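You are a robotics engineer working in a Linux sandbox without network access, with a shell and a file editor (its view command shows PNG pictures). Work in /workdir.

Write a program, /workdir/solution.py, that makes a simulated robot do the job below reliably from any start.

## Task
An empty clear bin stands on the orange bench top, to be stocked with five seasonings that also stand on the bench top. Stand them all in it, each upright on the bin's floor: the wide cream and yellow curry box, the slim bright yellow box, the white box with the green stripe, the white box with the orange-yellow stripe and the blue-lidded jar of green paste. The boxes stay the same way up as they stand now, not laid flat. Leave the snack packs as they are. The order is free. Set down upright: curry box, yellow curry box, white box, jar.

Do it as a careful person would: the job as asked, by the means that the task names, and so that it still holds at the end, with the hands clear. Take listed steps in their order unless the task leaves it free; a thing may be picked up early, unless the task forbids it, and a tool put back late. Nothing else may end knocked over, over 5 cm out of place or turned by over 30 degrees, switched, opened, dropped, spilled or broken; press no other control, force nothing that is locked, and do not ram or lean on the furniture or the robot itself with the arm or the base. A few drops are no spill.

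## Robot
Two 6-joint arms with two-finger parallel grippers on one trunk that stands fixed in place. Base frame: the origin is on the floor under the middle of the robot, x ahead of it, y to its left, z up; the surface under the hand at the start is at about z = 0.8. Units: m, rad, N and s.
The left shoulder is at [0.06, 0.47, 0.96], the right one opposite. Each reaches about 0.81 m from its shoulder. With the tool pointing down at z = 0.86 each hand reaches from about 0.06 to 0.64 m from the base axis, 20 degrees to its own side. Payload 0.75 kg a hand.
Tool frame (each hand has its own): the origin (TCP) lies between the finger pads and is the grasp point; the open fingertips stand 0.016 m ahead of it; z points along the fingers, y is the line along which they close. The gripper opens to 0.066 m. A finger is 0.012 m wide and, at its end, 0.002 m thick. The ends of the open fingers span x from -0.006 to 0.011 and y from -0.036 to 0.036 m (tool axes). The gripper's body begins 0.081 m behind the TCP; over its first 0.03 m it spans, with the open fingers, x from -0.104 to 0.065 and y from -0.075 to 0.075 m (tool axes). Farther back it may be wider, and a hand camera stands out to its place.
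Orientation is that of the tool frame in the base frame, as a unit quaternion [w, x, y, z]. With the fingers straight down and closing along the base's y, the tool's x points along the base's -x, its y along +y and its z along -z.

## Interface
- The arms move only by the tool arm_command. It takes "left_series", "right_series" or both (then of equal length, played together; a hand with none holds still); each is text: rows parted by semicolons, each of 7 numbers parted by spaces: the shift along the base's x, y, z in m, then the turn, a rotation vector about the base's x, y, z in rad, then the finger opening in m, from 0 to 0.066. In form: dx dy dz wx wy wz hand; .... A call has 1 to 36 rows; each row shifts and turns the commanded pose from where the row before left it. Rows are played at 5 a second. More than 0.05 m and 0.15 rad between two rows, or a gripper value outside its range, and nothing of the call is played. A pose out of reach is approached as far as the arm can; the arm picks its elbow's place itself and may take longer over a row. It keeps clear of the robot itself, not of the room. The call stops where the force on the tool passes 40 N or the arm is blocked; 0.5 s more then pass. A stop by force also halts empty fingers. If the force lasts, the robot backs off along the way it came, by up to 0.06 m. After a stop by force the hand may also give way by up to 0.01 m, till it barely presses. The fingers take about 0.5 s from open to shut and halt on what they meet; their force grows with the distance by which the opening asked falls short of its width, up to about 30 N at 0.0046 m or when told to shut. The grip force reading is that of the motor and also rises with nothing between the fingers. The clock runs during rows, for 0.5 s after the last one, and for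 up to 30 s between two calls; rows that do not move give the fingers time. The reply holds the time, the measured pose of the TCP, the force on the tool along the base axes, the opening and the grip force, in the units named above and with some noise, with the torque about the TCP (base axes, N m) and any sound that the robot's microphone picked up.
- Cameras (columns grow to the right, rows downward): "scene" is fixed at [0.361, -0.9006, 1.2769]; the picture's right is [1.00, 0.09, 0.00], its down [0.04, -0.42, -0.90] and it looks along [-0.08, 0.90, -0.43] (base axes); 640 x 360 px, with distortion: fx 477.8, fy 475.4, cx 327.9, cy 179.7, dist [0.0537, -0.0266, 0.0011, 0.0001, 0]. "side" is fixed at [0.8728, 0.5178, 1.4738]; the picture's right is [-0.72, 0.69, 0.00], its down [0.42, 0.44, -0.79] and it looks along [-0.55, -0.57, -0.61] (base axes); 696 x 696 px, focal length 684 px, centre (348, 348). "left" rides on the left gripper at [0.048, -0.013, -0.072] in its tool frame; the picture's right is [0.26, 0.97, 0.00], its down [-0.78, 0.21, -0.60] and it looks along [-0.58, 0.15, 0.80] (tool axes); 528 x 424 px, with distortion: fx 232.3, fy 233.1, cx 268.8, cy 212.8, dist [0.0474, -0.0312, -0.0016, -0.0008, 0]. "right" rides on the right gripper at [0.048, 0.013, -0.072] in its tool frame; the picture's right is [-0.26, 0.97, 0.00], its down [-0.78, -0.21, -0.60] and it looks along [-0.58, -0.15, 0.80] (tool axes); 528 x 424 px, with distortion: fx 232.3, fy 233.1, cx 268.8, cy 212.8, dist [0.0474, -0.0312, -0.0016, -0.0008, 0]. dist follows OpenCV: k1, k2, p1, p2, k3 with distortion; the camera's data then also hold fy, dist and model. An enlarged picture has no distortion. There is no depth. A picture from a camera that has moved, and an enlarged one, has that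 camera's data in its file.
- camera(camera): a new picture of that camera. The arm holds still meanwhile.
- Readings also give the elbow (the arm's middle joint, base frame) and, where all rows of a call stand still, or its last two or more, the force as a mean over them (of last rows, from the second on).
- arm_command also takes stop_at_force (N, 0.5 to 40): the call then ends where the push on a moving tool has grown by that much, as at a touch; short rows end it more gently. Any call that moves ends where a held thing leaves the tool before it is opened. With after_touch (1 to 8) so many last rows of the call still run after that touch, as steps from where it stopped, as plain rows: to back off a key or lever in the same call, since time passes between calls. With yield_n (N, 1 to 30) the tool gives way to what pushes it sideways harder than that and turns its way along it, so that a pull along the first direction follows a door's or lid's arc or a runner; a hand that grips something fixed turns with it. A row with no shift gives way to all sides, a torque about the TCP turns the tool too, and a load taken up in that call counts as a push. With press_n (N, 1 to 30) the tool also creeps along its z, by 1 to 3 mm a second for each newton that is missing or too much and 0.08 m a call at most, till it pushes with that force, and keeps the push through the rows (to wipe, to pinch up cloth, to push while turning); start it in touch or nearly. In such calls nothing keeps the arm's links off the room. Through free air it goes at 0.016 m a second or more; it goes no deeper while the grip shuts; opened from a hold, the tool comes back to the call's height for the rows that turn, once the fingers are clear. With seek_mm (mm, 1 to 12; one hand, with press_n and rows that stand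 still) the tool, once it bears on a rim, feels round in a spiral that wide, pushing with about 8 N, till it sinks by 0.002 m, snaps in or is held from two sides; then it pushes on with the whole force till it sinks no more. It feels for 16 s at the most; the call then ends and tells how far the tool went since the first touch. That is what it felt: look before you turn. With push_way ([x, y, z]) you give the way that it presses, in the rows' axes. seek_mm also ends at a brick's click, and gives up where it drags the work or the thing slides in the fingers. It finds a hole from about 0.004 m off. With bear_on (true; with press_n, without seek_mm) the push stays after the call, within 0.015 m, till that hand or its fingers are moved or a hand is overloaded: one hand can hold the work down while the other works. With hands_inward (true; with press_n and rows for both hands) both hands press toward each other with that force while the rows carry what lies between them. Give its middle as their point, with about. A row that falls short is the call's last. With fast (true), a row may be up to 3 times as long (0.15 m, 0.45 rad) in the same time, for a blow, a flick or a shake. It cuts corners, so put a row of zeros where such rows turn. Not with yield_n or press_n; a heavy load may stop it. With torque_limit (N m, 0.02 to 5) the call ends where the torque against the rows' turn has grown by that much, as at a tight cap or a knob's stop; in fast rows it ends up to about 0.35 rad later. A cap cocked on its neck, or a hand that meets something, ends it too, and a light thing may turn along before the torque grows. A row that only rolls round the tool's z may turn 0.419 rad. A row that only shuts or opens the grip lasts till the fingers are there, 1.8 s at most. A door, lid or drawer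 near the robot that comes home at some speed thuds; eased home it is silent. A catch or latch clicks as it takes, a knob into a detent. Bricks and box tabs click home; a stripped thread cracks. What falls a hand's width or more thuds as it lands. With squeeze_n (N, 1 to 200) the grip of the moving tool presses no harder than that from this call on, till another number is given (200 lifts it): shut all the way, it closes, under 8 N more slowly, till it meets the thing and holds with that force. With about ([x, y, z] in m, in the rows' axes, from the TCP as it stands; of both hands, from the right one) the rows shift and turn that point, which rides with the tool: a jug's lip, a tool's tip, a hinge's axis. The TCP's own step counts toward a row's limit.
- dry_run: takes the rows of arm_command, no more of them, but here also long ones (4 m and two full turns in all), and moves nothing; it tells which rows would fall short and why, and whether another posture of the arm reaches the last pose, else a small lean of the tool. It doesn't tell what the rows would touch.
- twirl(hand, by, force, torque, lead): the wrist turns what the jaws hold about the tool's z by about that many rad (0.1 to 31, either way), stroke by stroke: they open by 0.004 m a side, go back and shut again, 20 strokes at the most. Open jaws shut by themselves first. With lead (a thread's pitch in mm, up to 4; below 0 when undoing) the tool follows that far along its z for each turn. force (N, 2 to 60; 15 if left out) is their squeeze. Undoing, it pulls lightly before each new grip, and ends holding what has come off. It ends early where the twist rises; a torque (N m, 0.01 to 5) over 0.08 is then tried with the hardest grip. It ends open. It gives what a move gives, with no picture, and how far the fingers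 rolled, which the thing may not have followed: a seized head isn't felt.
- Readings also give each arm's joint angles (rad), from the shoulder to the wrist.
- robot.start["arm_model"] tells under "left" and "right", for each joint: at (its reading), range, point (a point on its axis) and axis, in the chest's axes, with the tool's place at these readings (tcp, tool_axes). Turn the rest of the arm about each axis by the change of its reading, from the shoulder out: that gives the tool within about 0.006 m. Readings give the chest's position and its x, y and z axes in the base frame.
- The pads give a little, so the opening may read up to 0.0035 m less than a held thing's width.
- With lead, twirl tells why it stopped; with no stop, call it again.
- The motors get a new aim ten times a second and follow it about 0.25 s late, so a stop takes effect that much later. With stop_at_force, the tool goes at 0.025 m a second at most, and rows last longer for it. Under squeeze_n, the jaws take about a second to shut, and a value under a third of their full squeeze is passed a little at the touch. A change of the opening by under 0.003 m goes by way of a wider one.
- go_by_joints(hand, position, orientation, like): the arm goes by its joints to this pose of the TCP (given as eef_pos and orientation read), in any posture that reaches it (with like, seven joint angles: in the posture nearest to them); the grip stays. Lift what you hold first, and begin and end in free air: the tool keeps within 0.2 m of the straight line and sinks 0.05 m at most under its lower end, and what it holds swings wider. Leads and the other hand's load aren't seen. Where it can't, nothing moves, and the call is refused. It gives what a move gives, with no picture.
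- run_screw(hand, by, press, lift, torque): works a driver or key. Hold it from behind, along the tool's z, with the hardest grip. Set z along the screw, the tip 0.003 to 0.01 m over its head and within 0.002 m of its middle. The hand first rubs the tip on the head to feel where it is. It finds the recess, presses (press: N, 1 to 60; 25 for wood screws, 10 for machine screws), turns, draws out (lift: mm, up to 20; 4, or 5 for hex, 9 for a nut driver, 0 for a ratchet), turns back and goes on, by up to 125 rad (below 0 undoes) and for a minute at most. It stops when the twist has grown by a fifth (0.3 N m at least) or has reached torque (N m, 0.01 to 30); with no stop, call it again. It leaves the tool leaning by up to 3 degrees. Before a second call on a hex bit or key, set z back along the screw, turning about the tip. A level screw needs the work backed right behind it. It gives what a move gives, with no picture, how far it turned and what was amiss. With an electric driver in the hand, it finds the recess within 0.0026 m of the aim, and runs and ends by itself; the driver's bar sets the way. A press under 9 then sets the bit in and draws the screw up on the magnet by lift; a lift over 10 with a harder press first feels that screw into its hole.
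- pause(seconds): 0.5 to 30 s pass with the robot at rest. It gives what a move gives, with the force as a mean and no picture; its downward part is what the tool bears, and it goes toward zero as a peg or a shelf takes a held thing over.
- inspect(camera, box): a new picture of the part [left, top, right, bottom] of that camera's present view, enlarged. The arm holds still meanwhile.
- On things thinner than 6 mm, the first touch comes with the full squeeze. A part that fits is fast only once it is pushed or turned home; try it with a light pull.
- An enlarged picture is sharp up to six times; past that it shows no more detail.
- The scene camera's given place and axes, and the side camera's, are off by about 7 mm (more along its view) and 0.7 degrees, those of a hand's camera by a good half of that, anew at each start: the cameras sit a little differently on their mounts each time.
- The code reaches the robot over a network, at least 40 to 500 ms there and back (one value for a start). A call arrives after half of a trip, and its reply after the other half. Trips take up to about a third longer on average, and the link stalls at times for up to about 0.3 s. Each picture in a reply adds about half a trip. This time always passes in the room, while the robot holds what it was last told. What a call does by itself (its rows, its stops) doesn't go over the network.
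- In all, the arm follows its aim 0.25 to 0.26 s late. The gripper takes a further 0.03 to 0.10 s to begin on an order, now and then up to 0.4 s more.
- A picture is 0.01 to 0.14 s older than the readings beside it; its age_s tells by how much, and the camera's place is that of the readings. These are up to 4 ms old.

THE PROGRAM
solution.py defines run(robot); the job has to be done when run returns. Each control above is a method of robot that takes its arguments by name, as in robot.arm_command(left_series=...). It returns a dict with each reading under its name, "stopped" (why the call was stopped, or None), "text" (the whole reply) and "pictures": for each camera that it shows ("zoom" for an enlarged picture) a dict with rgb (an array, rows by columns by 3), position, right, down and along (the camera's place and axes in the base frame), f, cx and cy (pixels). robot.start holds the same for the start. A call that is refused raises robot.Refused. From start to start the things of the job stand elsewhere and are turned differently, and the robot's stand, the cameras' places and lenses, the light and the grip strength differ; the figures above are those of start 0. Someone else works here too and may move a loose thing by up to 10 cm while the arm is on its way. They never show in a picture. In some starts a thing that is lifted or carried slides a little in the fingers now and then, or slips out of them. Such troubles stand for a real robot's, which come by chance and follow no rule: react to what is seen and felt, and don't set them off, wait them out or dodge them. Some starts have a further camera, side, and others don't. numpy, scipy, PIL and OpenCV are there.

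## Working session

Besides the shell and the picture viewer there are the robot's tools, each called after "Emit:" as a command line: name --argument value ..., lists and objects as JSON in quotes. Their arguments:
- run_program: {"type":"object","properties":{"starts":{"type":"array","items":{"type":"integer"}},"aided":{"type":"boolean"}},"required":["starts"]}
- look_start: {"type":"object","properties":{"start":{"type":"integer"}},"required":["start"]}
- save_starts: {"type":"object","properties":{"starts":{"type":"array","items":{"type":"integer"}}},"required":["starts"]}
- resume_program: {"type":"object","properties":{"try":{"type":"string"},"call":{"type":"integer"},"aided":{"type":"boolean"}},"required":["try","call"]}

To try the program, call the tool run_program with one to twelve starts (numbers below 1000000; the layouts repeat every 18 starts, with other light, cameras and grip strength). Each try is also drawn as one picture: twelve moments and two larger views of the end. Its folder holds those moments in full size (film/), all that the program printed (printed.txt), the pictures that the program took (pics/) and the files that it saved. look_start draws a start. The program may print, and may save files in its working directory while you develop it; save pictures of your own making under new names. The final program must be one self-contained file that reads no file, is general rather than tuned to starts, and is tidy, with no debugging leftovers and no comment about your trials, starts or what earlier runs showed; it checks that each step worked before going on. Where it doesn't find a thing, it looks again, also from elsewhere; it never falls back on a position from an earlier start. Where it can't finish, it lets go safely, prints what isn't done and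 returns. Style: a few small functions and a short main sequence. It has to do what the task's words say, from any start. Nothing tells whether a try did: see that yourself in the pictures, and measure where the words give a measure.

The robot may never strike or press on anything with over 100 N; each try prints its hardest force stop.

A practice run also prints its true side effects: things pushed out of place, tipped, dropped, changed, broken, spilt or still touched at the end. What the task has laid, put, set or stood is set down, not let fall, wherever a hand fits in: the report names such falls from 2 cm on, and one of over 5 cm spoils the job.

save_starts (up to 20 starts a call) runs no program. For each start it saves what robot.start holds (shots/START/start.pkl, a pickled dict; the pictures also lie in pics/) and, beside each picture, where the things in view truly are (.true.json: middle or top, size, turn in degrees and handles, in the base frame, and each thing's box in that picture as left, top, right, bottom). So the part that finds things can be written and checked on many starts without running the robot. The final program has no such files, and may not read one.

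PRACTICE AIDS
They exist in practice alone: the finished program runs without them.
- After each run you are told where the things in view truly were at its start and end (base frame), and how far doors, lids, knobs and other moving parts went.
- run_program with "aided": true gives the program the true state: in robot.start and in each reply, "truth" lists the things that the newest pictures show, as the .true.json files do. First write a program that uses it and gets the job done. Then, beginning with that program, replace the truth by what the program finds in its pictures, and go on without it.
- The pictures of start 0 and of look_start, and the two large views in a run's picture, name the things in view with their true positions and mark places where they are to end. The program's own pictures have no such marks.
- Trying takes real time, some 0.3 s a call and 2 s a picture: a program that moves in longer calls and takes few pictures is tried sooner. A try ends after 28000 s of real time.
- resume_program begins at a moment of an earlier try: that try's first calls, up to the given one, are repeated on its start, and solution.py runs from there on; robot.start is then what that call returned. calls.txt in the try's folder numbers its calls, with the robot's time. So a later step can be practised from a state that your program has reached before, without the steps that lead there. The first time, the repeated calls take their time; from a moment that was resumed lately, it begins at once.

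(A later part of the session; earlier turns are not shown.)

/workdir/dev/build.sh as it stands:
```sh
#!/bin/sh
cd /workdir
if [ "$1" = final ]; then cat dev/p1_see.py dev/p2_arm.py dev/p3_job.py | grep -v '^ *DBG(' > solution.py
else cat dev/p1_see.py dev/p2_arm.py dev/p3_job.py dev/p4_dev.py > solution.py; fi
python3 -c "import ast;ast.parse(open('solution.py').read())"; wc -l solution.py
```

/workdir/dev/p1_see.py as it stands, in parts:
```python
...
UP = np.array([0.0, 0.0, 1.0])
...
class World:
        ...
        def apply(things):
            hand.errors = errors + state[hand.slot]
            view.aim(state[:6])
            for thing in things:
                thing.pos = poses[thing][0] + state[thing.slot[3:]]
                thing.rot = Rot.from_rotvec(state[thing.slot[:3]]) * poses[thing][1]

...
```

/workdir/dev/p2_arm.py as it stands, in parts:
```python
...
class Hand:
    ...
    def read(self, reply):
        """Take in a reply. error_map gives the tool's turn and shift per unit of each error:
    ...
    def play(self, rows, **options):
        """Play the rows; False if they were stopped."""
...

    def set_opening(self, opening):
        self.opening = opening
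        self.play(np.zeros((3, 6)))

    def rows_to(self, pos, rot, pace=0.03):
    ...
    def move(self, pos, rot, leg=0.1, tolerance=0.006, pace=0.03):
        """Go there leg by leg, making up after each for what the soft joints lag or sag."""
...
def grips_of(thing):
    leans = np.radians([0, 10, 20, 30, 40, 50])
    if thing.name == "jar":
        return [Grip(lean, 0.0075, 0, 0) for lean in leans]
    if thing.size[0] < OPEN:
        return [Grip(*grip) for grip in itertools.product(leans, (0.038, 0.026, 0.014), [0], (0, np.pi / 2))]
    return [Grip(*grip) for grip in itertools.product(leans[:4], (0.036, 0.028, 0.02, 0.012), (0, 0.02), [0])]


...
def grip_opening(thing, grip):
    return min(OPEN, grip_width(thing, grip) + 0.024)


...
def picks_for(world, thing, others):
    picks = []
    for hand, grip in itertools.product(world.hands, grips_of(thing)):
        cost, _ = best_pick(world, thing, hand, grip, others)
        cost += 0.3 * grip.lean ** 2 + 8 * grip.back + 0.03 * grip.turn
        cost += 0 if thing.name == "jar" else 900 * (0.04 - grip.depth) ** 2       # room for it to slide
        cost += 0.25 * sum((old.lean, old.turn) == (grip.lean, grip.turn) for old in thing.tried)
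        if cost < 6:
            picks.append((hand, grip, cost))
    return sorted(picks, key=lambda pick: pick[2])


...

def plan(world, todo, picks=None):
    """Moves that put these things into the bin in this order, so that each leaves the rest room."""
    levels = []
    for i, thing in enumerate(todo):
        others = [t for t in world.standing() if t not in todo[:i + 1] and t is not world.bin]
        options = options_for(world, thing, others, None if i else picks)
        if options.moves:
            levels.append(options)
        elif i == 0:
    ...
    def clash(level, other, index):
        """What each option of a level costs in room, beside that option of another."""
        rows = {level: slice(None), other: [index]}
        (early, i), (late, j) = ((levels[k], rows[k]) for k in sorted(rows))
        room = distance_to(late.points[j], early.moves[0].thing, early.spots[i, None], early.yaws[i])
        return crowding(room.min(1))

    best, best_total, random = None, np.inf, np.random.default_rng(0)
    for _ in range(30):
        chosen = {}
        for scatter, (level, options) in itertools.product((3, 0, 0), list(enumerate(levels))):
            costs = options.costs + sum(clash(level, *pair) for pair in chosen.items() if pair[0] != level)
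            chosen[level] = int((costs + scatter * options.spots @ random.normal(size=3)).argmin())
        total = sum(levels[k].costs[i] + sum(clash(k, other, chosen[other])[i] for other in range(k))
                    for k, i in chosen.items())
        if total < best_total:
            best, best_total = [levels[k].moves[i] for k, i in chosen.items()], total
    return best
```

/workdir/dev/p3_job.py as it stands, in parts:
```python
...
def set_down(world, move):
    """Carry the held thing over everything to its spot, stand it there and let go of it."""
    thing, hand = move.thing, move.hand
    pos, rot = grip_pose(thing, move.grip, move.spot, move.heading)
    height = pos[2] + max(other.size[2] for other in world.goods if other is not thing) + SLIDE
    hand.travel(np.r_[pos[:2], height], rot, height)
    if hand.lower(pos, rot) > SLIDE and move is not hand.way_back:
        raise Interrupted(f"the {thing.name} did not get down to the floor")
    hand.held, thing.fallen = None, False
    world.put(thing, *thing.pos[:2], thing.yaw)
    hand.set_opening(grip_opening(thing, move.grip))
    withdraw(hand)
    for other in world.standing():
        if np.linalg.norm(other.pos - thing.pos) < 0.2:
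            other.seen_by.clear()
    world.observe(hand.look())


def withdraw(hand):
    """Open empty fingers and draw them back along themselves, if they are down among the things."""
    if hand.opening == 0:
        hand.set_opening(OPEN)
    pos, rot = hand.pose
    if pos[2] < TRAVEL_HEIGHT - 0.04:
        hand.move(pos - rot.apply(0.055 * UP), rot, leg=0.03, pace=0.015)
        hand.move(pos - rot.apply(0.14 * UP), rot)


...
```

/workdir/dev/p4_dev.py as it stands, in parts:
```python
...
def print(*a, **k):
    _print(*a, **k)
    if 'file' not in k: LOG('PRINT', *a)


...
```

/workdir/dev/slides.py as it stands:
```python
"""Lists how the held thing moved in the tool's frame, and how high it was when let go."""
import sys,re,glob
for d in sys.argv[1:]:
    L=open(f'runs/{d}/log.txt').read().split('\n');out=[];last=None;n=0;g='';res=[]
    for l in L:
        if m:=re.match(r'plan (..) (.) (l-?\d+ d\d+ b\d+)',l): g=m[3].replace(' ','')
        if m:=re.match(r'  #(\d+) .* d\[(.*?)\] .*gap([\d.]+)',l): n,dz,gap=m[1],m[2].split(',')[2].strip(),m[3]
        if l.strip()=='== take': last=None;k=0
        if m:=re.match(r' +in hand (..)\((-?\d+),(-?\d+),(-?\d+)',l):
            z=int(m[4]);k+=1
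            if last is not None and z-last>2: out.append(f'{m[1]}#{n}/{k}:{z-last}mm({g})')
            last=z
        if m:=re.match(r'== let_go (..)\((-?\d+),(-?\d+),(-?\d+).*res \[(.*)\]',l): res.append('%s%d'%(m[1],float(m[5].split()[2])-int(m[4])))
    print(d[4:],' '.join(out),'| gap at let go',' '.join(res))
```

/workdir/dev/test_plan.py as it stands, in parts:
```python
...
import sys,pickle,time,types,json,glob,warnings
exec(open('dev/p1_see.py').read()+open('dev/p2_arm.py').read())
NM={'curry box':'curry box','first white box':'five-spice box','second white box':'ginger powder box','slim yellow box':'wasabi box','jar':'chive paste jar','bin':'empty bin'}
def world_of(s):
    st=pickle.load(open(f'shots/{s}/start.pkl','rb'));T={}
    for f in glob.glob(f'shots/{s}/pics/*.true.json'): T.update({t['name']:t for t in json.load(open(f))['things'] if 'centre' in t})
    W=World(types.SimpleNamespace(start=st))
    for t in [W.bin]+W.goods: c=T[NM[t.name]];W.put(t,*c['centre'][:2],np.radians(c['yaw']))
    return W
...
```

```bash
cd /workdir; cat dev/events.py; python3 dev/slides.py $(cd runs; ls -d 010_*) 2>&1 | cut -c1-260; for s in 18 19; do echo == $s; grep -n -B22 -A8 'slipped' runs/010_start$s/log.txt | cut -c1-170; done
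```

```text
"""Lists moves of things that are not in a hand, and slides of those that are."""
import sys,pickle,numpy as np
from scipy.spatial.transform import Rotation as Rot
for d in sys.argv[1:]:
    st,C=pickle.load(open(f'runs/{d}/log.pkl','rb'));T={};out=[];R=st
    for i,(n,k,r) in enumerate([('',{},st)]+C):
        prev=R
        if 'left_eef_pos' in r: R=r
        for t in r.get('truth') or []:
            if 'centre' not in t or t['name'][:4] not in('curr','wasa','five','ging','chiv','empt'): continue
            c=np.array(t['centre']);nm=t['name'][:2]
            held=[h for h in('left','right') for q in(R,prev) if np.linalg.norm(c-q[h+'_eef_pos'])<.075 and q[h+'_grasp_force']>10 and q[h+'_finger_gap']>.015]
            if nm in T and not held and (np.abs(T[nm][1]-c).max()>.0025 or t['tilt']>2>=T[nm][2]):
                out.append('%s#%d-%d%s%s dist%d'%(nm,T[nm][0],i,((c-T[nm][1])*1e3).round().astype(int).tolist(),' T%d'%t['tilt'] if t['tilt']>1 else '',1e3*min(np.linalg.norm(c-R[h+'_eef_pos']) for h in('left','right'))))
            T[nm]=(i,c,t['tilt'])
    print(d,' '.join(out).replace(', ',','))
start12 cu#41/7:6mm(l10d28b0) cu#43/9:8mm(l10d28b0) fi#75/4:3mm(l0d36b0) sl#153/9:4mm(l0d38b0) | gap at let go cu0 fi0 se0 sl0 ja1
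start14  | gap at let go cu0 fi0 se0 sl0 ja0
start16  | gap at let go cu0 fi0 se0 sl0 ja0
start18 cu#43/5:6mm(l20d36b0) ja#188/3:90mm(l50d7b0) | gap at let go cu0 fi1 se0 sl0 ja1
start19 cu#39/3:85mm(l20d20b20) fi#112/6:4mm(l0d36b0) se#144/6:5mm(l0d36b0) sl#181/3:3mm(l10d38b0) sl#182/4:5mm(l10d38b0) sl#184/6:4mm(l10d38b0) | gap at let go cu0 fi0 se0 sl0 ja0
start20 se#110/6:5mm(l0d36b0) ja#177/7:3mm(l0d7b0) | gap at let go cu1 fi1 se0 sl1 ja1
start22  | gap at let go cu0 fi0 se0 sl0 ja1
start23 cu#37/7:4mm(l10d20b0) sl#143/7:4mm(l30d26b0) | gap at let go cu0 fi0 se0 sl1 ja0
start3 cu#36/3:5mm(l30d36b20) fi#68/3:5mm(l0d36b0) fi#72/7:9mm(l0d36b0) | gap at let go cu0 fi0 se0 sl0 ja0
start6  | gap at let go cu0 fi0 se0 sl0 ja0
start8  | gap at let go cu0 fi0 se0 sl0 ja0
start9  | gap at let go cu-1 fi0 se0 sl0 ja0
== 18
304-  #176 t298.3 l n4 d[69, -37, -64] -> [412.4, 316.7, 980.5] gap66.2 F[-8, 9, 0]  
305-  #177 t299.1 l n1 d[6, -2, 12] -> [418.6, 312.5, 990.3] gap66.2 F[-6, 9, -1]  
306-  move res [ 0.6 -2.4 -1.7] 0.4
307-  #178 t300.0 l n1 d[-1, 2, 1] -> [418.9, 313.0, 991.1] gap66.2 F[-3, 4, -2]  
308-  move res [ 0.9 -1.9 -0.4] 0.2
309-see #179 l: ja(10,-1,-1)
310-  #180 t301.4 l n1 d[19, 12, -19] -> [438.9, 323.5, 979.9] gap66.2 F[1, -2, 5]  
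311-  #181 t302.5 l n2 d[19, 14, -26] -> [457.8, 338.0, 954.3] gap66.2 F[0, -2, 5]  
312-  move res [0.1 0.5 0.3] 0.5
313-see #182 l: ja(10,-1,-1)
314-  #183 t304.0 l n2 d[13, 7, -13] -> [470.8, 345.0, 940.6] gap66.2 F[2, -2, 5]  
315-  #184 t305.2 l n2 d[13, 8, -11] -> [481.5, 354.6, 926.6] gap66.2 F[-4, 2, 4]  
316-  #185 t306.3 l n2 d[15, 5, -9] -> [495.6, 360.8, 915.7] gap66.2 F[-12, 6, 2]  
317-  move res [-0.7  1.  -1.5] 0.8
318-  #186 t307.8 l n3 d[0, 0, 0] -> [496.5, 360.6, 915.8] gap46.5 F[-8, 3, 1]  
319-      in hand ja(10,1,-2)
320-plan ja l l50 d7 b0 t0 c0.48 @285,-169 h316
321-== set_down 
322-  #187 t309.0 l n2 d[0, 0, 41] -> [494.0, 361.0, 935.9] gap46.5 F[1, 0, -14]  
323-      in hand ja(10,0,-2 T2)
324-  #188 t311.2 l n3 d[2, -1, 60] -> [499.8, 358.1, 1003.2] gap0.0 F[-1, 1, -1] stopped in row 3 (left hand): the held thing left the tool; the commanded pose is now th
325-      in hand ja(-2,-12,88)
326:PRINT Step given up: the jar slipped out
327-  #191 t313.4 l n3 d[0, 0, 0] -> [499.9, 358.5, 1003.6] gap66.2 F[0, 3, 0]  
328-== confirm cu
329-  #192 t314.9 l n4 d[-94, 24, 59] -> [410.3, 379.7, 1063.0] gap66.2 F[10, -5, 3]  
330-  #193 t316.4 l n4 d[-102, 24, 55] -> [306.5, 403.8, 1116.3] gap66.2 F[0, -1, -8]  
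331-  #194 t317.9 l n4 d[-94, 20, 62] -> [215.1, 424.3, 1180.7] gap66.2 F[0, -2, -8]  
332-  move res [3.4 1.9 0.6] 0.6
333-  #195 t319.8 r n6 d[40, 141, -61] -> [252.3, -271.3, 1120.8] gap53.6 F[-8, -9, -8]  
334-  #196 t321.6 r n6 d[41, 142, -62] -> [294.3, -131.2, 1056.9] gap53.6 F[-8, -12, -6]  
== 19
38-  move res [-0.9  1.  -1.4] 0.8
39-  #27 t54.8 l n1 d[1, -1, -14] -> [354.7, 158.3, 976.8] gap51.1 F[1, -1, 6]  
40-  #28 t55.7 l n1 d[-1, 4, -5] -> [353.4, 160.0, 970.9] gap51.1 F[1, -2, 5]  
41-  move res [ 0.1 -2.8 -0.5] 0.5
42-see #29 l: cu(2,1,0,1) ja(2,3,0)
43-  #30 t57.2 l n2 d[13, -3, -35] -> [364.9, 157.4, 935.5] gap51.1 F[0, -2, 6]  
44-  #31 t58.2 l n2 d[14, -3, -34] -> [379.9, 155.3, 902.6] gap51.1 F[2, -2, 6]  
45-  move res [0.2 0.5 0.6] 0.2
46-see #32 l: cu(2,1,1,1) sl(3,4,0,2)
47-  #33 t59.7 l n2 d[6, -2, -17] -> [385.1, 153.6, 885.6] gap51.1 F[2, -2, 6]  
48-  #34 t60.7 l n2 d[7, -2, -16] -> [389.4, 152.8, 868.3] gap51.1 F[-3, 2, 4]  
49-  #35 t61.8 l n2 d[8, -3, -15] -> [395.6, 152.3, 850.4] gap51.1 F[-8, 8, 4]  
50-  #36 t62.6 l n1 d[2, -2, 3] -> [397.7, 150.6, 851.9] gap51.1 F[-9, 9, 2]  
51-  move res [-0.2  0.3 -1.3] 0.2
52-  #37 t64.1 l n3 d[0, 0, 0] -> [399.2, 149.8, 852.2] gap25.5 F[-7, 9, 2]  
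53-      in hand cu(2,1,0,1)
54-plan cu l l20 d20 b20 t0 c0.01 @411,0 h360|fi r l0 d36 b0 t0 c0.14 @411,-84 h90|se r l0 d36 b0 t0 c0.05 @299,-49 h360|sl l l30 d38 b0 t90 c0.28 @312,-109 h270|ja l l0 
55-== set_down 
56-  #38 t70.0 l n2 d[0, 0, 42] -> [396.9, 152.5, 875.7] gap25.5 F[0, 0, -10]  
57-      in hand cu(2,1,0,0 T2)
58-  #39 t71.8 l n3 d[2, -3, 60] -> [401.8, 146.8, 937.4] gap0.0 F[1, -2, -7]  
59-      in hand cu(79,-17,85,-2)
60:PRINT Step given up: the curry box slipped out
61-  #42 t73.9 l n3 d[0, 0, 0] -> [402.1, 146.0, 938.7] gap66.0 F[6, -6, -5]  
62-  #43 t74.9 l n2 d[-9, 2, 26] -> [394.7, 148.1, 963.9] gap66.0 F[1, 1, -9]  
63-  #44 t76.0 l n2 d[-11, 3, 26] -> [384.2, 149.6, 990.7] gap66.0 F[1, 0, -9]  
64-  move res [ 1.2 -1.1  0.8] 0.2
65-  #45 t77.2 l n3 d[-30, 8, 79] -> [355.8, 154.9, 1071.1] gap66.0 F[2, 0, -8]  
66-  move res [ 2.1 -3.2  1.9] 0.4
67-== confirm cu
68-  #46 t78.8 l n5 d[18, 29, -13] -> [371.0, 185.7, 1072.7] gap66.0 F[-13, 9, -8]  
```

View /workdir/runs/010_start19/film.png

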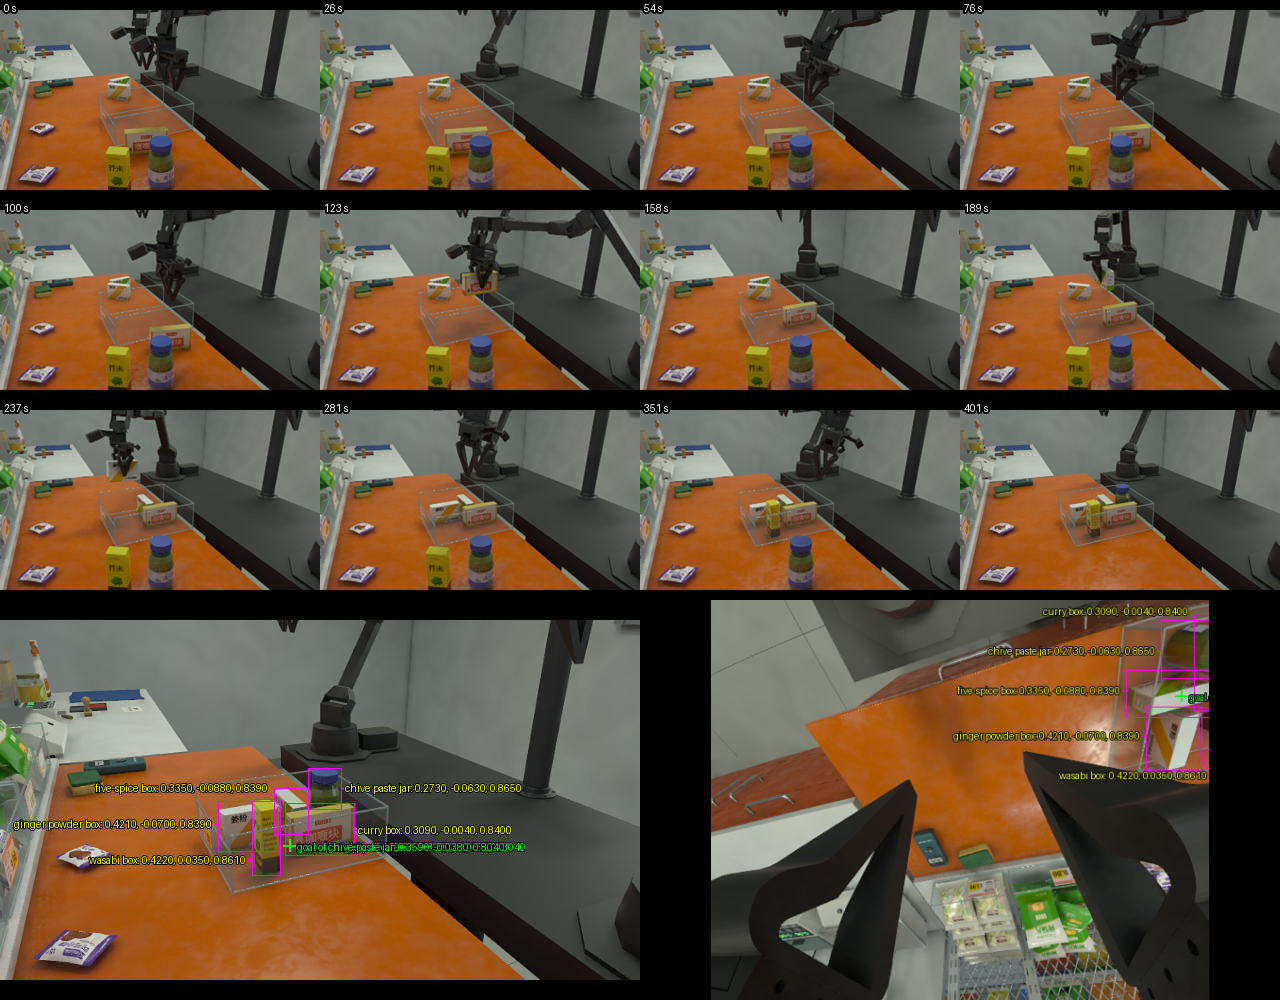

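```bash
cd /workdir; python3 dev/events.py $(cd runs; ls -d 010_*) | cut -c1-300; for s in 6 16; do echo == $s; grep  'let_go\|^plan\|stopped' runs/010_start$s/log.txt | cut -c1-110; done
```

```text
010_start12 ch#170-171[11,25,0] dist132 ch#171-172[22,52,0] dist114
010_start14 
010_start16 wa#155-156[-3,2,0] dist26 fi#155-156[-3,1,0] dist101 gi#155-156[-3,1,0] dist178 wa#184-185[-5,7,0] dist73
010_start18 ch#187-188[21,8,-21] dist142
010_start19 
010_start20 
010_start22 ch#193-194[12,-23,0] dist136 ch#194-195[32,-58,0] dist131
010_start23 
010_start3 wa#177-178[-10,7,1] dist97
010_start6 fi#155-156[0,3,0] dist162 ch#187-188[-2,4,0] dist42
010_start8 
010_start9 
== 6
plan cu l l20 d12 b20 t0 c1.79 @391,-57 h268|fi r l0 d36 b0 t0 c0.05 @473,-159 h-1|se r l10 d36 b0 t0 c0.15 @4
plan cu l l20 d12 b20 t0 c0.86 @391,-57 h268|fi r l0 d36 b0 t0 c0.06 @473,-159 h-1|se r l10 d36 b0 t0 c0.15 @4
== let_go cu(2,2,-2,0) res [-0.6 -1.4 -1.7]
plan fi r l0 d36 b0 t0 c0.05 @473,-157 h-1|se r l10 d36 b0 t0 c0.16 @475,-70 h-1|sl l l30 d26 b0 t0 c1.06 @452
plan fi r l0 d36 b0 t0 c0.00 @474,-157 h-1|se r l10 d36 b0 t0 c0.19 @476,-69 h-1|sl l l30 d26 b0 t0 c1.13 @454
== let_go fi(0,-1,-1,1) res [ 0.3 -0.7 -0.4]
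plan se r l10 d36 b0 t0 c0.27 @476,-70 h-1|sl l l30 d26 b0 t0 c1.13 @453,-7 h268|ja l l50 d7 b0 t0 c1.77 @377,
plan se r l10 d36 b0 t0 c0.23 @476,-70 h-1|sl l l30 d26 b0 t0 c1.14 @453,-7 h268|ja l l50 d7 b0 t0 c1.78 @378,
== let_go se(2,-1,-1,1) res [ 1.1  0.4 -0.7]
plan sl l l30 d26 b0 t0 c1.14 @453,-7 h268|ja l l50 d7 b0 t0 c1.79 @378,-168 h313
plan sl l l30 d26 b0 t0 c0.89 @453,-7 h268|ja l l50 d7 b0 t0 c1.82 @378,-168 h313
== let_go sl(3,1,-1,1) res [ 0.3 -1.  -0.2]
plan ja l l50 d7 b0 t0 c1.81 @379,-167 h314
plan ja l l50 d7 b0 t0 c1.45 @379,-167 h314
== let_go ja(4,0,-2) res [-0.7  1.  -1.2]
== 16
plan cu l l20 d12 b20 t0 c1.95 @468,-16 h337|fi r l0 d36 b0 t0 c0.02 @459,-104 h67|se r l20 d20 b0 t0 c0.54 @5
plan cu l l20 d12 b20 t0 c1.12 @468,-17 h337|fi r l0 d36 b0 t0 c0.02 @459,-104 h67|se r l20 d20 b0 t0 c0.54 @5
== let_go cu(1,-2,-1,0) res [ 0.5 -0.9 -1.1]
plan fi r l0 d36 b0 t0 c0.05 @459,-105 h67|se r l20 d20 b0 t0 c0.54 @539,-138 h337|sl l l30 d26 b0 t0 c1.13 @3
plan fi r l0 d36 b0 t0 c0.03 @460,-104 h67|se r l20 d20 b0 t0 c0.56 @541,-137 h337|sl l l30 d26 b0 t0 c1.20 @4
== let_go fi(1,-2,-2,0) res [ 0.3 -0.1 -1.6]
plan se r l20 d20 b0 t0 c0.57 @541,-136 h337|sl l l30 d26 b0 t0 c1.13 @399,-53 h337|ja l l40 d7 b0 t0 c0.62 @3
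plan se r l20 d20 b0 t0 c0.08 @539,-136 h337|sl l l30 d26 b0 t0 c1.14 @398,-53 h337|ja l l40 d7 b0 t0 c0.63 @3
== let_go se(2,-3,-1,0) res [ 0.9 -0.2 -1.1]
plan sl l l30 d26 b0 t0 c1.13 @398,-53 h337|ja l l40 d7 b0 t0 c0.62 @387,-113 h292
plan sl l l30 d26 b0 t0 c0.76 @398,-52 h337|ja l l40 d7 b0 t0 c0.61 @387,-113 h292
== let_go sl(-1,-1,0,0) res [ 1.4 -0.8 -0.2]
plan ja l l40 d7 b0 t0 c1.47 @397,-116 h292
plan ja l l40 d7 b0 t0 c1.30 @397,-116 h292
== let_go ja(2,-1,-1) res [ 1.1 -0.8 -1.4]
```

```bash
cd /workdir; p(){ echo "== $1"; awk -v a=$2 -v b=$3 '/^  #[0-9]+/{n=substr($1,2)+0} n>=a&&n<=b' runs/010_start$1/log.txt | cut -c1-150; }; grep '^plan' runs/010_start3/log.txt | tail -3; p 3 173 186; p 16 152 159; p 16 182 190; p 6 152 159; p 6 184 192
```

```text
plan sl l l30 d26 b0 t90 c0.38 @320,-89 h264|ja l l40 d7 b0 t0 c1.19 @428,-100 h309
plan ja l l40 d7 b0 t0 c0.96 @405,-97 h309
plan ja l l40 d7 b0 t0 c0.80 @404,-96 h309
== 3
  #173 t328.7 l n14 d[2, -1, 0] -> [399.4, -97.0, 989.6] gap46.5 F[2, -2, 2]  
      in hand ja(3,2,-2 T5)
  #174 t332.4 l n14 d[2, -1, 0] -> [401.3, -97.4, 946.7] gap46.5 F[1, -4, 3]  
      in hand ja(3,3,-2 T4)
  #175 t335.9 l n14 d[1, -1, 0] -> [403.2, -99.6, 922.0] gap46.5 F[6, -10, 6]  
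      in hand ja(4,1,-1 T3)
  #176 t339.5 l n14 d[0, 2, 0] -> [403.5, -97.3, 920.9] gap46.5 F[-2, 7, 7]  
      in hand ja(5,1,-1)
== let_go ja(5,1,-1) res [ 0.9  0.8 -0.9]
  #177 t341.1 l n3 d[0, 0, 0] -> [403.1, -96.9, 914.4] gap66.1 F[-3, 5, 3]  
  #178 t342.3 l n2 d[-11, 13, 21] -> [392.9, -84.3, 908.8] gap66.1 F[13, -22, -4]  
  #179 t343.9 l n4 d[-12, 14, 48] -> [381.6, -71.5, 957.7] gap66.1 F[11, -18, -3]  
  move res [ 1.6 -1.7  1.4] 0.3
  #180 t345.4 l n3 d[-36, 43, 64] -> [347.7, -31.7, 1027.1] gap66.1 F[11, -18, 1]  
  #181 t346.4 l n1 d[-3, 4, -6] -> [342.9, -26.2, 1020.2] gap66.1 F[11, -19, 2]  
  move res [-1.5  1.9 -0.7] 0.4
see #182 l: fi(2,0,0,1) se(2,-1,0,1) sl(11,-2,1,0) ja(3,0,0)
== confirm cu
  #183 t348.9 l n5 d[-32, 112, 40] -> [309.6, 80.3, 1069.9] gap66.1 F[8, -14, 3]  
  #184 t350.7 l n5 d[-31, 116, 28] -> [279.4, 197.4, 1105.4] gap66.1 F[7, -12, 5]  
  #185 t352.3 l n4 d[-33, 109, 31] -> [247.4, 306.7, 1140.6] gap66.1 F[8, -8, 8]  
  #186 t353.9 l n4 d[-32, 110, 35] -> [215.4, 419.9, 1174.7] gap66.1 F[3, -1, -7]  
  move res [-2.6  4.9 -0. ] 1.6
== 16
  #152 t272.7 l n14 d[3, -1, 0] -> [399.4, -49.9, 926.8] gap28.2 F[2, -4, 5]  
      in hand sl(0,-1,0,0)
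  #153 t276.3 l n14 d[0, 0, 0] -> [401.0, -50.8, 892.0] gap28.2 F[3, -9, 11]  
      in hand sl(0,-1,0,0)
  #154 t279.8 l n14 d[-1, 1, 0] -> [401.1, -50.6, 891.9] gap28.2 F[0, 2, 7]  
      in hand sl(-1,-1,0,0)
== let_go sl(-1,-1,0,0) res [ 1.4 -0.8 -0.2]
  #155 t281.8 l n3 d[0, 0, 0] -> [401.0, -50.5, 892.1] gap54.2 F[-1, 4, -2]  
  #156 t283.0 l n2 d[-13, 5, 24] -> [390.7, -40.9, 884.9] gap54.2 F[13, -22, -3]  
  #157 t284.5 l n4 d[-16, 1, 55] -> [372.5, -42.6, 938.7] gap54.2 F[10, -19, -1]  
  move res [-2.4 -2.8 -0.6] 0.4
  #158 t285.9 l n3 d[-37, 19, 74] -> [336.1, -24.7, 1011.7] gap54.2 F[1, 0, -7]  
  move res [ 1.5 -1.3 -0.5] 0.5
see #159 l: cu(3,-1,1,0) fi(3,-2,0,0) se(3,-2,0,0) sl(3,-1,0,0) bi(1,-1,0,-1)
plan ja l l40 d7 b0 t0 c1.47 @397,-116 h292
== take 
== 16
  #182 t326.9 l n14 d[1, -1, 0] -> [399.6, -115.6, 918.4] gap47.4 F[3, -4, 4]  
      in hand ja(1,-2,-1)
  #183 t330.4 l n14 d[-1, 1, 0] -> [399.6, -115.8, 918.4] gap47.4 F[0, 1, 5]  
      in hand ja(2,-1,-1)
== let_go ja(2,-1,-1) res [ 1.1 -0.8 -1.4]
  #184 t332.4 l n3 d[0, 0, 0] -> [399.6, -115.8, 918.4] gap66.0 F[4, -4, 2]  
  #185 t333.5 l n2 d[-7, 17, 21] -> [390.1, -97.6, 911.7] gap66.0 F[14, -23, -1]  
  #186 t335.1 l n4 d[-5, 15, 48] -> [387.5, -84.6, 959.5] gap66.0 F[13, -22, 1]  
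  move res [ 2.  -2.1 -0.4] 0.2
  #187 t336.4 l n3 d[-23, 53, 65] -> [366.3, -36.6, 1031.4] gap66.0 F[11, -16, 2]  
  #188 t337.4 l n1 d[-3, 5, -7] -> [362.4, -28.9, 1022.7] gap66.0 F[12, -18, 4]  
  move res [-0.9  2.5 -1.3] 0.6
see #189 l: cu(3,-1,1,-1) fi(3,-2,0,0) se(3,-2,0,0) sl(3,-3,0,-1) ja(4,-4,0) bi(1,-1,0,0)
  #190 t339.8 l n5 d[-36, 113, 40] -> [329.1, 83.5, 1070.9] gap66.0 F[10, -14, 3]  
== 6
  #152 t260.8 l n14 d[2, -2, 0] -> [447.8, -12.6, 926.0] gap28.3 F[3, -3, 6]  
      in hand sl(2,1,-1,1)
  #153 t264.3 l n14 d[1, 0, 0] -> [449.5, -14.4, 890.3] gap28.3 F[6, -4, 10]  
      in hand sl(3,1,-1,0)
  #154 t267.8 l n14 d[-1, 1, 0] -> [448.4, -14.0, 889.8] gap28.2 F[5, -2, 10]  
      in hand sl(3,1,-1,1)
== let_go sl(3,1,-1,1) res [ 0.3 -1.  -0.2]
  #155 t269.2 l n3 d[0, 0, 0] -> [447.9, -12.3, 882.6] gap54.1 F[-4, 4, 3]  
  #156 t270.3 l n2 d[1, 14, 24] -> [442.9, -0.7, 881.5] gap54.3 F[19, -20, -3]  
  #157 t271.8 l n4 d[6, 16, 49] -> [452.0, 16.2, 929.2] gap54.3 F[18, -17, 0]  
  move res [ 2.4  0.7 -0.9] 0.4
  #158 t273.3 l n3 d[-1, 42, 74] -> [454.0, 56.5, 1004.2] gap54.3 F[5, -5, -6]  
  move res [ 1.7 -1.8  0.9] 0.2
see #159 l: cu(1,-1,0,0) fi(1,-1,0,-1) se(1,-1,0,0) sl(1,0,0,0) bi(1,1,-1,0)
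plan ja l l50 d7 b0 t0 c1.81 @379,-167 h314
== take 
== 6
  #184 t312.9 l n14 d[3, -4, 0] -> [367.5, -169.7, 948.4] gap47.4 F[2, -3, 2]  
      in hand ja(3,1,-1 T3)
  #185 t316.4 l n14 d[2, -4, 0] -> [369.5, -175.0, 920.8] gap47.4 F[1, -6, 6]  
      in hand ja(4,0,-2)
  #186 t319.9 l n14 d[0, 0, 0] -> [369.8, -175.2, 920.8] gap47.4 F[-7, 21, 6]  
      in hand ja(4,0,-2)
== let_go ja(4,0,-2) res [-0.7  1.  -1.2]
  #187 t321.4 l n3 d[0, 0, 0] -> [369.3, -174.1, 910.1] gap66.2 F[-8, 24, 1]  
  #188 t322.5 l n2 d[-15, 15, 18] -> [359.2, -158.1, 904.9] gap66.2 F[10, -26, -3]  
  #189 t324.1 l n4 d[-19, 14, 41] -> [338.5, -145.2, 943.9] gap66.2 F[8, -21, -3]  
  move res [-1.6 -1.6 -1.5] 0.5
  #190 t325.4 l n3 d[-44, 48, 56] -> [295.9, -101.1, 1007.8] gap66.2 F[6, -19, -1]  
  #191 t326.3 l n1 d[0, 5, -8] -> [293.3, -95.1, 999.8] gap66.2 F[4, -21, -1]  
  move res [-2.5  1.  -0.4] 0.3
see #192 l: cu(2,-1,0,0) fi(3,-1,0,0) se(3,-1,0,0) sl(2,0,1,1) ja(2,-1,0)
== confirm bi
```

```bash
cd /workdir; python3 - <<'E'
s=open('dev/p2_arm.py').read()
s=s.replace('''    def set_opening(self, opening):
        self.opening = opening
        self.play(np.zeros((3, 6)))
''','''    def set_opening(self, opening, lift=0.0):
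        self.opening = opening
        self.play(np.tile([0, 0, lift / 3, 0, 0, 0], (3, 1)))
''')
s=s.replace('(0.036, 0.028, 0.02, 0.012), (0, 0.02)','(0.036, 0.028, 0.02, 0.012), (0, 0.01, 0.02)')
s=s.replace('8 * grip.back','1200 * grip.back ** 2')
open('dev/p2_arm.py','w').write(s)
s=open('dev/p3_job.py').read()
s=s.replace('''    hand.set_opening(grip_opening(thing, move.grip))
''','''    hand.set_opening(grip_opening(thing, move.grip), lift=0.01)       # the lift takes the push back
''')
s=s.replace('''    """Open empty fingers and draw them back along themselves, if they are down among the things."""''','''    """If the empty fingers are down among the things, lift them out and draw them back."""''')
s=s.replace('''        hand.move(pos - rot.apply(0.055 * UP), rot, leg=0.03, pace=0.015)
''','''        hand.move(pos + 0.045 * UP, rot, leg=0.025, tolerance=0.012, pace=0.015)
''')
open('dev/p3_job.py','w').write(s)
E
(python3 dev/test_plan.py 0 1 2 3 4 5 6 7 8 > /tmp/tp0.txt &  python3 dev/test_plan.py 9 10 11 12 13 14 15 16 17 > /tmp/tp1.txt; wait); cat /tmp/tp0.txt /tmp/tp1.txt; dev/build.sh; python3 dev/mock.py 5 drop:chive:0.04
```

```text
0 16s cu l l10 d28 b0 c0.69 rm12 r558|fi r l0 d36 b0 c0.05 rm18 r510|se r l0 d36 b0 c0.15 rm15 r543|sl l l50 d26 b0 c0.75 rm16 r550|ja l l40 d7 b0 c0.33 rm14 r531
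1 16s cu l l20 d20 b10 c1.02 rm20 r550|fi r l0 d36 b0 c0.14 rm15 r517|se r l0 d36 b0 c0.05 rm18 r487|sl l l30 d38 b0 c0.27 rm22 r549|ja l l0 d7 b0 c0.00 rm23 r525
2 20s cu l l20 d36 b0 c0.12 rm17 r544|fi r l0 d36 b0 c0.05 rm18 r467|se r l0 d36 b0 c0.15 rm15 r516|sl l l10 d38 b0 c0.23 rm20 r527|ja l l0 d7 b0 c0.07 rm17 r508
3 18s cu r l30 d36 b10 c0.65 rm17 r343|fi r l0 d36 b0 c0.05 rm18 r482|se r l0 d36 b0 c0.21 rm15 r434|sl l l30 d26 b0 c0.98 rm10 r542|ja l l50 d7 b0 c1.14 rm10 r560
4 18s cu l l0 d36 b0 c0.16 rm20 r558|fi r l0 d36 b0 c0.31 rm15 r487|se r l0 d36 b0 c0.09 rm18 r553|sl l l0 d38 b0 c0.37 rm12 r529|ja l l30 d7 b0 c0.10 rm19 r529
5 16s cu l l10 d28 b0 c0.79 rm12 r564|fi r l0 d36 b0 c0.04 rm18 r534|se r l20 d28 b10 c0.55 rm14 r554|sl l l30 d38 b0 c0.53 rm13 r558|ja l l50 d7 b0 c0.57 rm13 r549
6 14s cu l l20 d12 b10 c1.75 rm9 r556|fi r l0 d36 b0 c0.18 rm15 r533|se r l10 d36 b0 c0.18 rm17 r556|sl l l30 d26 b0 c1.02 rm12 r565|ja l l50 d7 b0 c0.92 rm14 r565
7 20s cu l l0 d36 b0 c0.08 rm20 r553|fi r l0 d36 b0 c0.21 rm15 r535|se r l0 d36 b0 c0.03 rm18 r504|sl l l30 d38 b0 c0.13 rm21 r517|ja l l0 d7 b0 c0.00 rm23 r496
8 17s cu l l20 d12 b0 c0.88 rm16 r552|fi r l0 d36 b0 c0.14 rm15 r542|se r l0 d36 b0 c0.05 rm18 r478|sl l l50 d26 b0 c0.76 rm15 r561|ja l l30 d7 b0 c0.22 rm15 r534
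9 17s cu l l20 d20 b0 c0.45 rm20 r549|fi r l0 d36 b0 c0.33 rm15 r561|se r l0 d36 b0 c0.05 rm18 r549|sl l l20 d38 b0 c0.26 rm17 r555|ja l l0 d7 b0 c0.00 rm23 r512
10 16s cu l l10 d28 b0 c0.38 rm15 r532|fi r l0 d36 b0 c0.04 rm18 r470|se r l0 d36 b0 c0.16 rm15 r518|sl l l0 d38 b0 c0.05 rm21 r518|ja l l20 d7 b0 c0.18 rm15 r519
11 14s cu l l10 d28 b10 c0.66 rm14 r562|fi r l0 d36 b0 c0.14 rm15 r518|se r l0 d36 b0 c0.45 rm15 r565|sl l l10 d38 b0 c0.74 rm9 r531|ja l l40 d7 b0 c0.26 rm18 r550
12 16s cu l l10 d28 b0 c0.24 rm16 r543|fi r l30 d20 b10 c1.18 rm11 r562|se r l0 d36 b0 c0.05 rm18 r546|sl l l20 d26 b0 c0.36 rm18 r547|ja l l40 d7 b0 c0.22 rm18 r536
13 22s cu l l20 d36 b0 c0.30 rm22 r550|fi r l0 d36 b0 c0.06 rm18 r546|se r l0 d36 b0 c0.17 rm15 r477|sl l l40 d38 b0 c0.27 rm17 r552|ja l l20 d7 b0 c0.25 rm14 r510
14 17s cu l l30 d36 b0 c0.29 rm16 r555|fi r l10 d36 b0 c2.03 rm5 r566|se r l0 d36 b0 c1.62 rm18 r544|sl l l10 d38 b0 c0.43 rm12 r537|ja l l10 d7 b0 c0.01 rm28 r523
15 15s cu l l10 d28 b0 c0.36 rm16 r557|fi r l0 d20 b10 c1.08 rm11 r541|se r l0 d36 b0 c0.20 rm14 r475|sl l l20 d38 b0 c0.10 rm17 r536|ja l l30 d7 b0 c0.17 rm16 r509
16 10s cu l l20 d12 b10 c1.87 rm9 r563|fi r l0 d36 b0 c0.07 rm18 r547|se r l20 d20 b0 c0.60 rm18 r556|sl l l40 d26 b0 c0.88 rm11 r548|ja l l50 d7 b0 c1.89 rm7 r570
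17 16s cu l l20 d36 b0 c0.10 rm26 r554|fi r l0 d36 b0 c0.05 rm18 r509|se r l10 d36 b0 c0.56 rm10 r548|sl l l0 d38 b0 c0.05 rm19 r542|ja l l30 d7 b0 c0.33 rm13 r521
1053 solution.py
Step given up: the jar slipped out
All five stand in the bin.
5 cpu 42 robot 326 calls 222 pics 34 in bin 5 ['trouble drop:chive:0.04', 'chive paste jar fell 59 mm tilt 0'] {'cu': (15, 38), 'wa': (14, 225), 'fi': (14, 92), 'gi': (12, 214), 'ch': (10, 241), 'em': (10, 293)}
```

```bash
cd /workdir; cat > /tmp/q2.py <<'E'
import sys;sys.path.insert(0,'dev')
import test_plan as TP
from test_plan import *
src=open('dev/p2_arm.py').read();src=src[src.index('def plan(world'):]
for s in map(int,sys.argv[1:]):
  for n,sc in ((30,3),(30,10),(150,3),(150,10)):
    exec(src.replace('range(30)','range(%d)'%n).replace('(3, 0, 0)','(%d, 0, 0)'%sc).replace('    return best\n','    return best,best_total\n'),TP.__dict__)
    W=world_of(s);t0=time.time();P,tot=TP.plan(W,W.goods)
    print(s,n,sc,'%.1fs'%(time.time()-t0),round(tot,2),'|'.join('%s %s l%d d%d b%d c%.2f @%d,%d h%d' % (m.thing.name[:2], m.hand.name[0], round(np.degrees(m.grip.lean)), m.grip.depth * 1e3, m.grip.back * 1e3, m.cost, *(m.spot[:2] * 1e3), np.degrees(m.heading)) for m in P),flush=True)
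E
(python3 /tmp/q2.py 14 3 12 > /tmp/a.txt & python3 /tmp/q2.py 16 6 15 > /tmp/b.txt; wait); cat /tmp/a.txt /tmp/b.txt | cut -c1-230
```

```text
14 30 3 4.3s 4.96 cu l l30 d36 b0 c0.29 @490,26 h0|fi r l10 d28 b0 c2.49 @465,-57 h90|se r l0 d36 b0 c1.62 @377,-34 h0|sl l l10 d38 b0 c0.07 @427,74 h-90|ja l l10 d7 b0 c0.04 @365,37 h0
14 30 10 5.2s 4.96 cu l l30 d36 b0 c0.29 @490,26 h0|fi r l10 d28 b0 c2.49 @465,-57 h90|se r l0 d36 b0 c1.62 @377,-34 h0|sl l l10 d38 b0 c0.07 @427,74 h-90|ja l l10 d7 b0 c0.04 @365,37 h0
14 150 3 5.4s 4.96 cu l l30 d36 b0 c0.29 @490,26 h0|fi r l10 d28 b0 c2.49 @465,-57 h90|se r l0 d36 b0 c1.62 @377,-34 h0|sl l l10 d38 b0 c0.07 @427,74 h-90|ja l l10 d7 b0 c0.04 @365,37 h0
14 150 10 6.7s 4.66 cu l l20 d28 b0 c0.61 @477,38 h0|fi r l10 d20 b0 c0.77 @452,-46 h90|se r l0 d36 b0 c1.62 @377,-34 h0|sl l l10 d38 b0 c0.03 @365,37 h0|ja l l40 d7 b0 c0.31 @515,-21 h-45
3 30 3 5.1s 3.37 cu r l30 d36 b10 c0.65 @390,-224 h-6|fi r l0 d36 b0 c0.05 @400,-137 h84|se r l0 d36 b0 c0.21 @316,-128 h-6|sl l l30 d26 b0 c0.98 @333,-79 h264|ja l l50 d7 b0 c1.14 @286,-187 h309
3 30 10 5.3s 2.49 cu r l30 d36 b0 c0.57 @386,-148 h-6|fi r l0 d36 b0 c0.05 @316,-241 h84|se r l0 d36 b0 c0.21 @401,-237 h-6|sl l l40 d14 b0 c1.07 @380,-97 h264|ja l l30 d7 b0 c0.46 @296,-88 h309
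3 150 3 4.8s 2.67 cu r l30 d36 b0 c0.57 @385,-160 h-6|fi r l0 d36 b0 c0.05 @388,-248 h84|se r l0 d20 b0 c0.58 @304,-240 h-6|sl l l30 d38 b0 c0.48 @331,-104 h264|ja l l50 d7 b0 c0.80 @415,-100 h264
3 150 10 4.9s 2.49 cu r l30 d36 b0 c0.57 @386,-148 h-6|fi r l0 d36 b0 c0.05 @316,-241 h84|se r l0 d36 b0 c0.21 @401,-237 h-6|sl l l40 d14 b0 c1.07 @380,-97 h264|ja l l30 d7 b0 c0.46 @296,-88 h309
12 30 3 3.2s 3.69 cu l l10 d28 b0 c0.24 @398,18 h271|fi r l10 d36 b0 c0.23 @483,-80 h1|se r l30 d20 b10 c2.06 @482,7 h91|sl l l10 d38 b0 c0.57 @349,30 h181|ja l l40 d7 b0 c0.22 @376,-94 h316
12 30 10 3.7s 1.68 cu l l20 d36 b0 c0.73 @422,-6 h1|fi r l0 d36 b0 c0.04 @400,-94 h91|se r l10 d36 b0 c0.55 @484,-92 h1|sl l l20 d38 b0 c0.09 @445,44 h271|ja l l10 d7 b0 c0.09 @373,55 h316
12 150 3 3.3s 2.75 cu l l10 d28 b0 c0.97 @433,31 h271|fi r l0 d36 b0 c0.04 @400,-94 h91|se r l10 d12 b0 c1.12 @484,-92 h91|sl l l20 d38 b0 c0.09 @374,17 h1|ja l l30 d7 b0 c0.09 @493,45 h316
12 150 10 4.9s 1.61 cu l l10 d28 b0 c0.32 @398,18 h1|fi r l0 d36 b0 c0.04 @399,-81 h91|se r l10 d36 b0 c0.23 @483,-80 h1|sl l l10 d26 b0 c0.44 @385,68 h271|ja l l30 d7 b0 c0.49 @505,57 h316
16 30 3 2.9s 5.35 cu l l20 d12 b10 c1.87 @456,-11 h338|fi r l0 d36 b0 c0.03 @459,-103 h68|se r l20 d20 b0 c0.60 @540,-135 h338|sl l l30 d26 b0 c1.10 @398,-52 h338|ja l l40 d7 b0 c0.59 @387,-112 h293
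16 30 10 3.1s 5.35 cu l l20 d12 b10 c1.87 @456,-11 h338|fi r l0 d36 b0 c0.03 @459,-103 h68|se r l20 d20 b0 c0.60 @540,-135 h338|sl l l30 d26 b0 c1.10 @398,-52 h338|ja l l40 d7 b0 c0.59 @387,-112 h293
16 150 3 2.7s 5.35 cu l l20 d12 b10 c1.87 @456,-11 h338|fi r l0 d36 b0 c0.03 @459,-103 h68|se r l20 d20 b0 c0.60 @540,-135 h338|sl l l30 d26 b0 c1.10 @398,-52 h338|ja l l40 d7 b0 c0.59 @387,-112 h293
16 150 10 3.2s 5.35 cu l l20 d12 b10 c1.87 @456,-11 h338|fi r l0 d36 b0 c0.03 @459,-103 h68|se r l20 d20 b0 c0.60 @540,-135 h338|sl l l30 d26 b0 c1.10 @398,-52 h338|ja l l40 d7 b0 c0.59 @387,-112 h293
6 30 3 3.5s 4.29 cu l l20 d12 b10 c1.75 @392,-44 h269|fi r l0 d36 b0 c0.18 @486,-158 h-1|se r l10 d36 b0 c0.13 @475,-71 h-1|sl l l40 d14 b0 c0.86 @452,-20 h269|ja l l50 d7 b0 c0.92 @378,-156 h314
6 30 10 3.4s 4.18 cu l l20 d12 b10 c1.75 @392,-44 h269|fi r l0 d36 b10 c0.54 @475,-83 h-1|se r l0 d36 b0 c0.05 @461,-170 h89|sl l l40 d14 b0 c0.86 @452,-20 h269|ja l l50 d7 b0 c0.92 @378,-156 h314
6 150 3 3.3s 4.29 cu l l20 d12 b10 c1.75 @392,-44 h269|fi r l0 d36 b0 c0.18 @486,-158 h-1|se r l10 d36 b0 c0.13 @475,-71 h-1|sl l l40 d14 b0 c0.86 @452,-20 h269|ja l l50 d7 b0 c0.92 @378,-156 h314
6 150 10 4.6s 4.18 cu l l20 d12 b10 c1.75 @392,-44 h269|fi r l0 d36 b10 c0.54 @475,-83 h-1|se r l0 d36 b0 c0.05 @461,-170 h89|sl l l40 d14 b0 c0.86 @452,-20 h269|ja l l50 d7 b0 c0.92 @378,-156 h314
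15 30 3 4.4s 2.03 cu l l10 d28 b0 c0.36 @395,-5 h279|fi r l0 d20 b10 c1.08 @460,-109 h99|se r l0 d36 b0 c0.14 @363,-111 h9|sl l l20 d38 b0 c0.10 @333,-2 h9|ja l l30 d7 b0 c0.09 @450,28 h324
15 30 10 5.1s 1.86 cu l l10 d12 b0 c0.91 @347,-13 h279|fi r l10 d36 b0 c0.45 @434,-24 h9|se r l0 d36 b0 c0.03 @436,-112 h99|sl l l10 d38 b0 c0.06 @413,35 h279|ja l l50 d7 b0 c0.34 @365,-124 h324
15 150 3 3.9s 2.03 cu l l10 d28 b0 c0.36 @395,-5 h279|fi r l0 d20 b10 c1.08 @460,-109 h99|se r l0 d36 b0 c0.14 @363,-111 h9|sl l l20 d38 b0 c0.10 @333,-2 h9|ja l l30 d7 b0 c0.09 @450,28 h324
15 150 10 5.8s 1.67 cu l l10 d28 b0 c0.47 @359,-11 h9|fi r l0 d36 b0 c0.32 @446,-98 h99|se r l0 d36 b0 c0.14 @363,-111 h9|sl l l0 d38 b0 c0.18 @339,36 h279|ja l l20 d7 b0 c0.48 @460,42 h324
```

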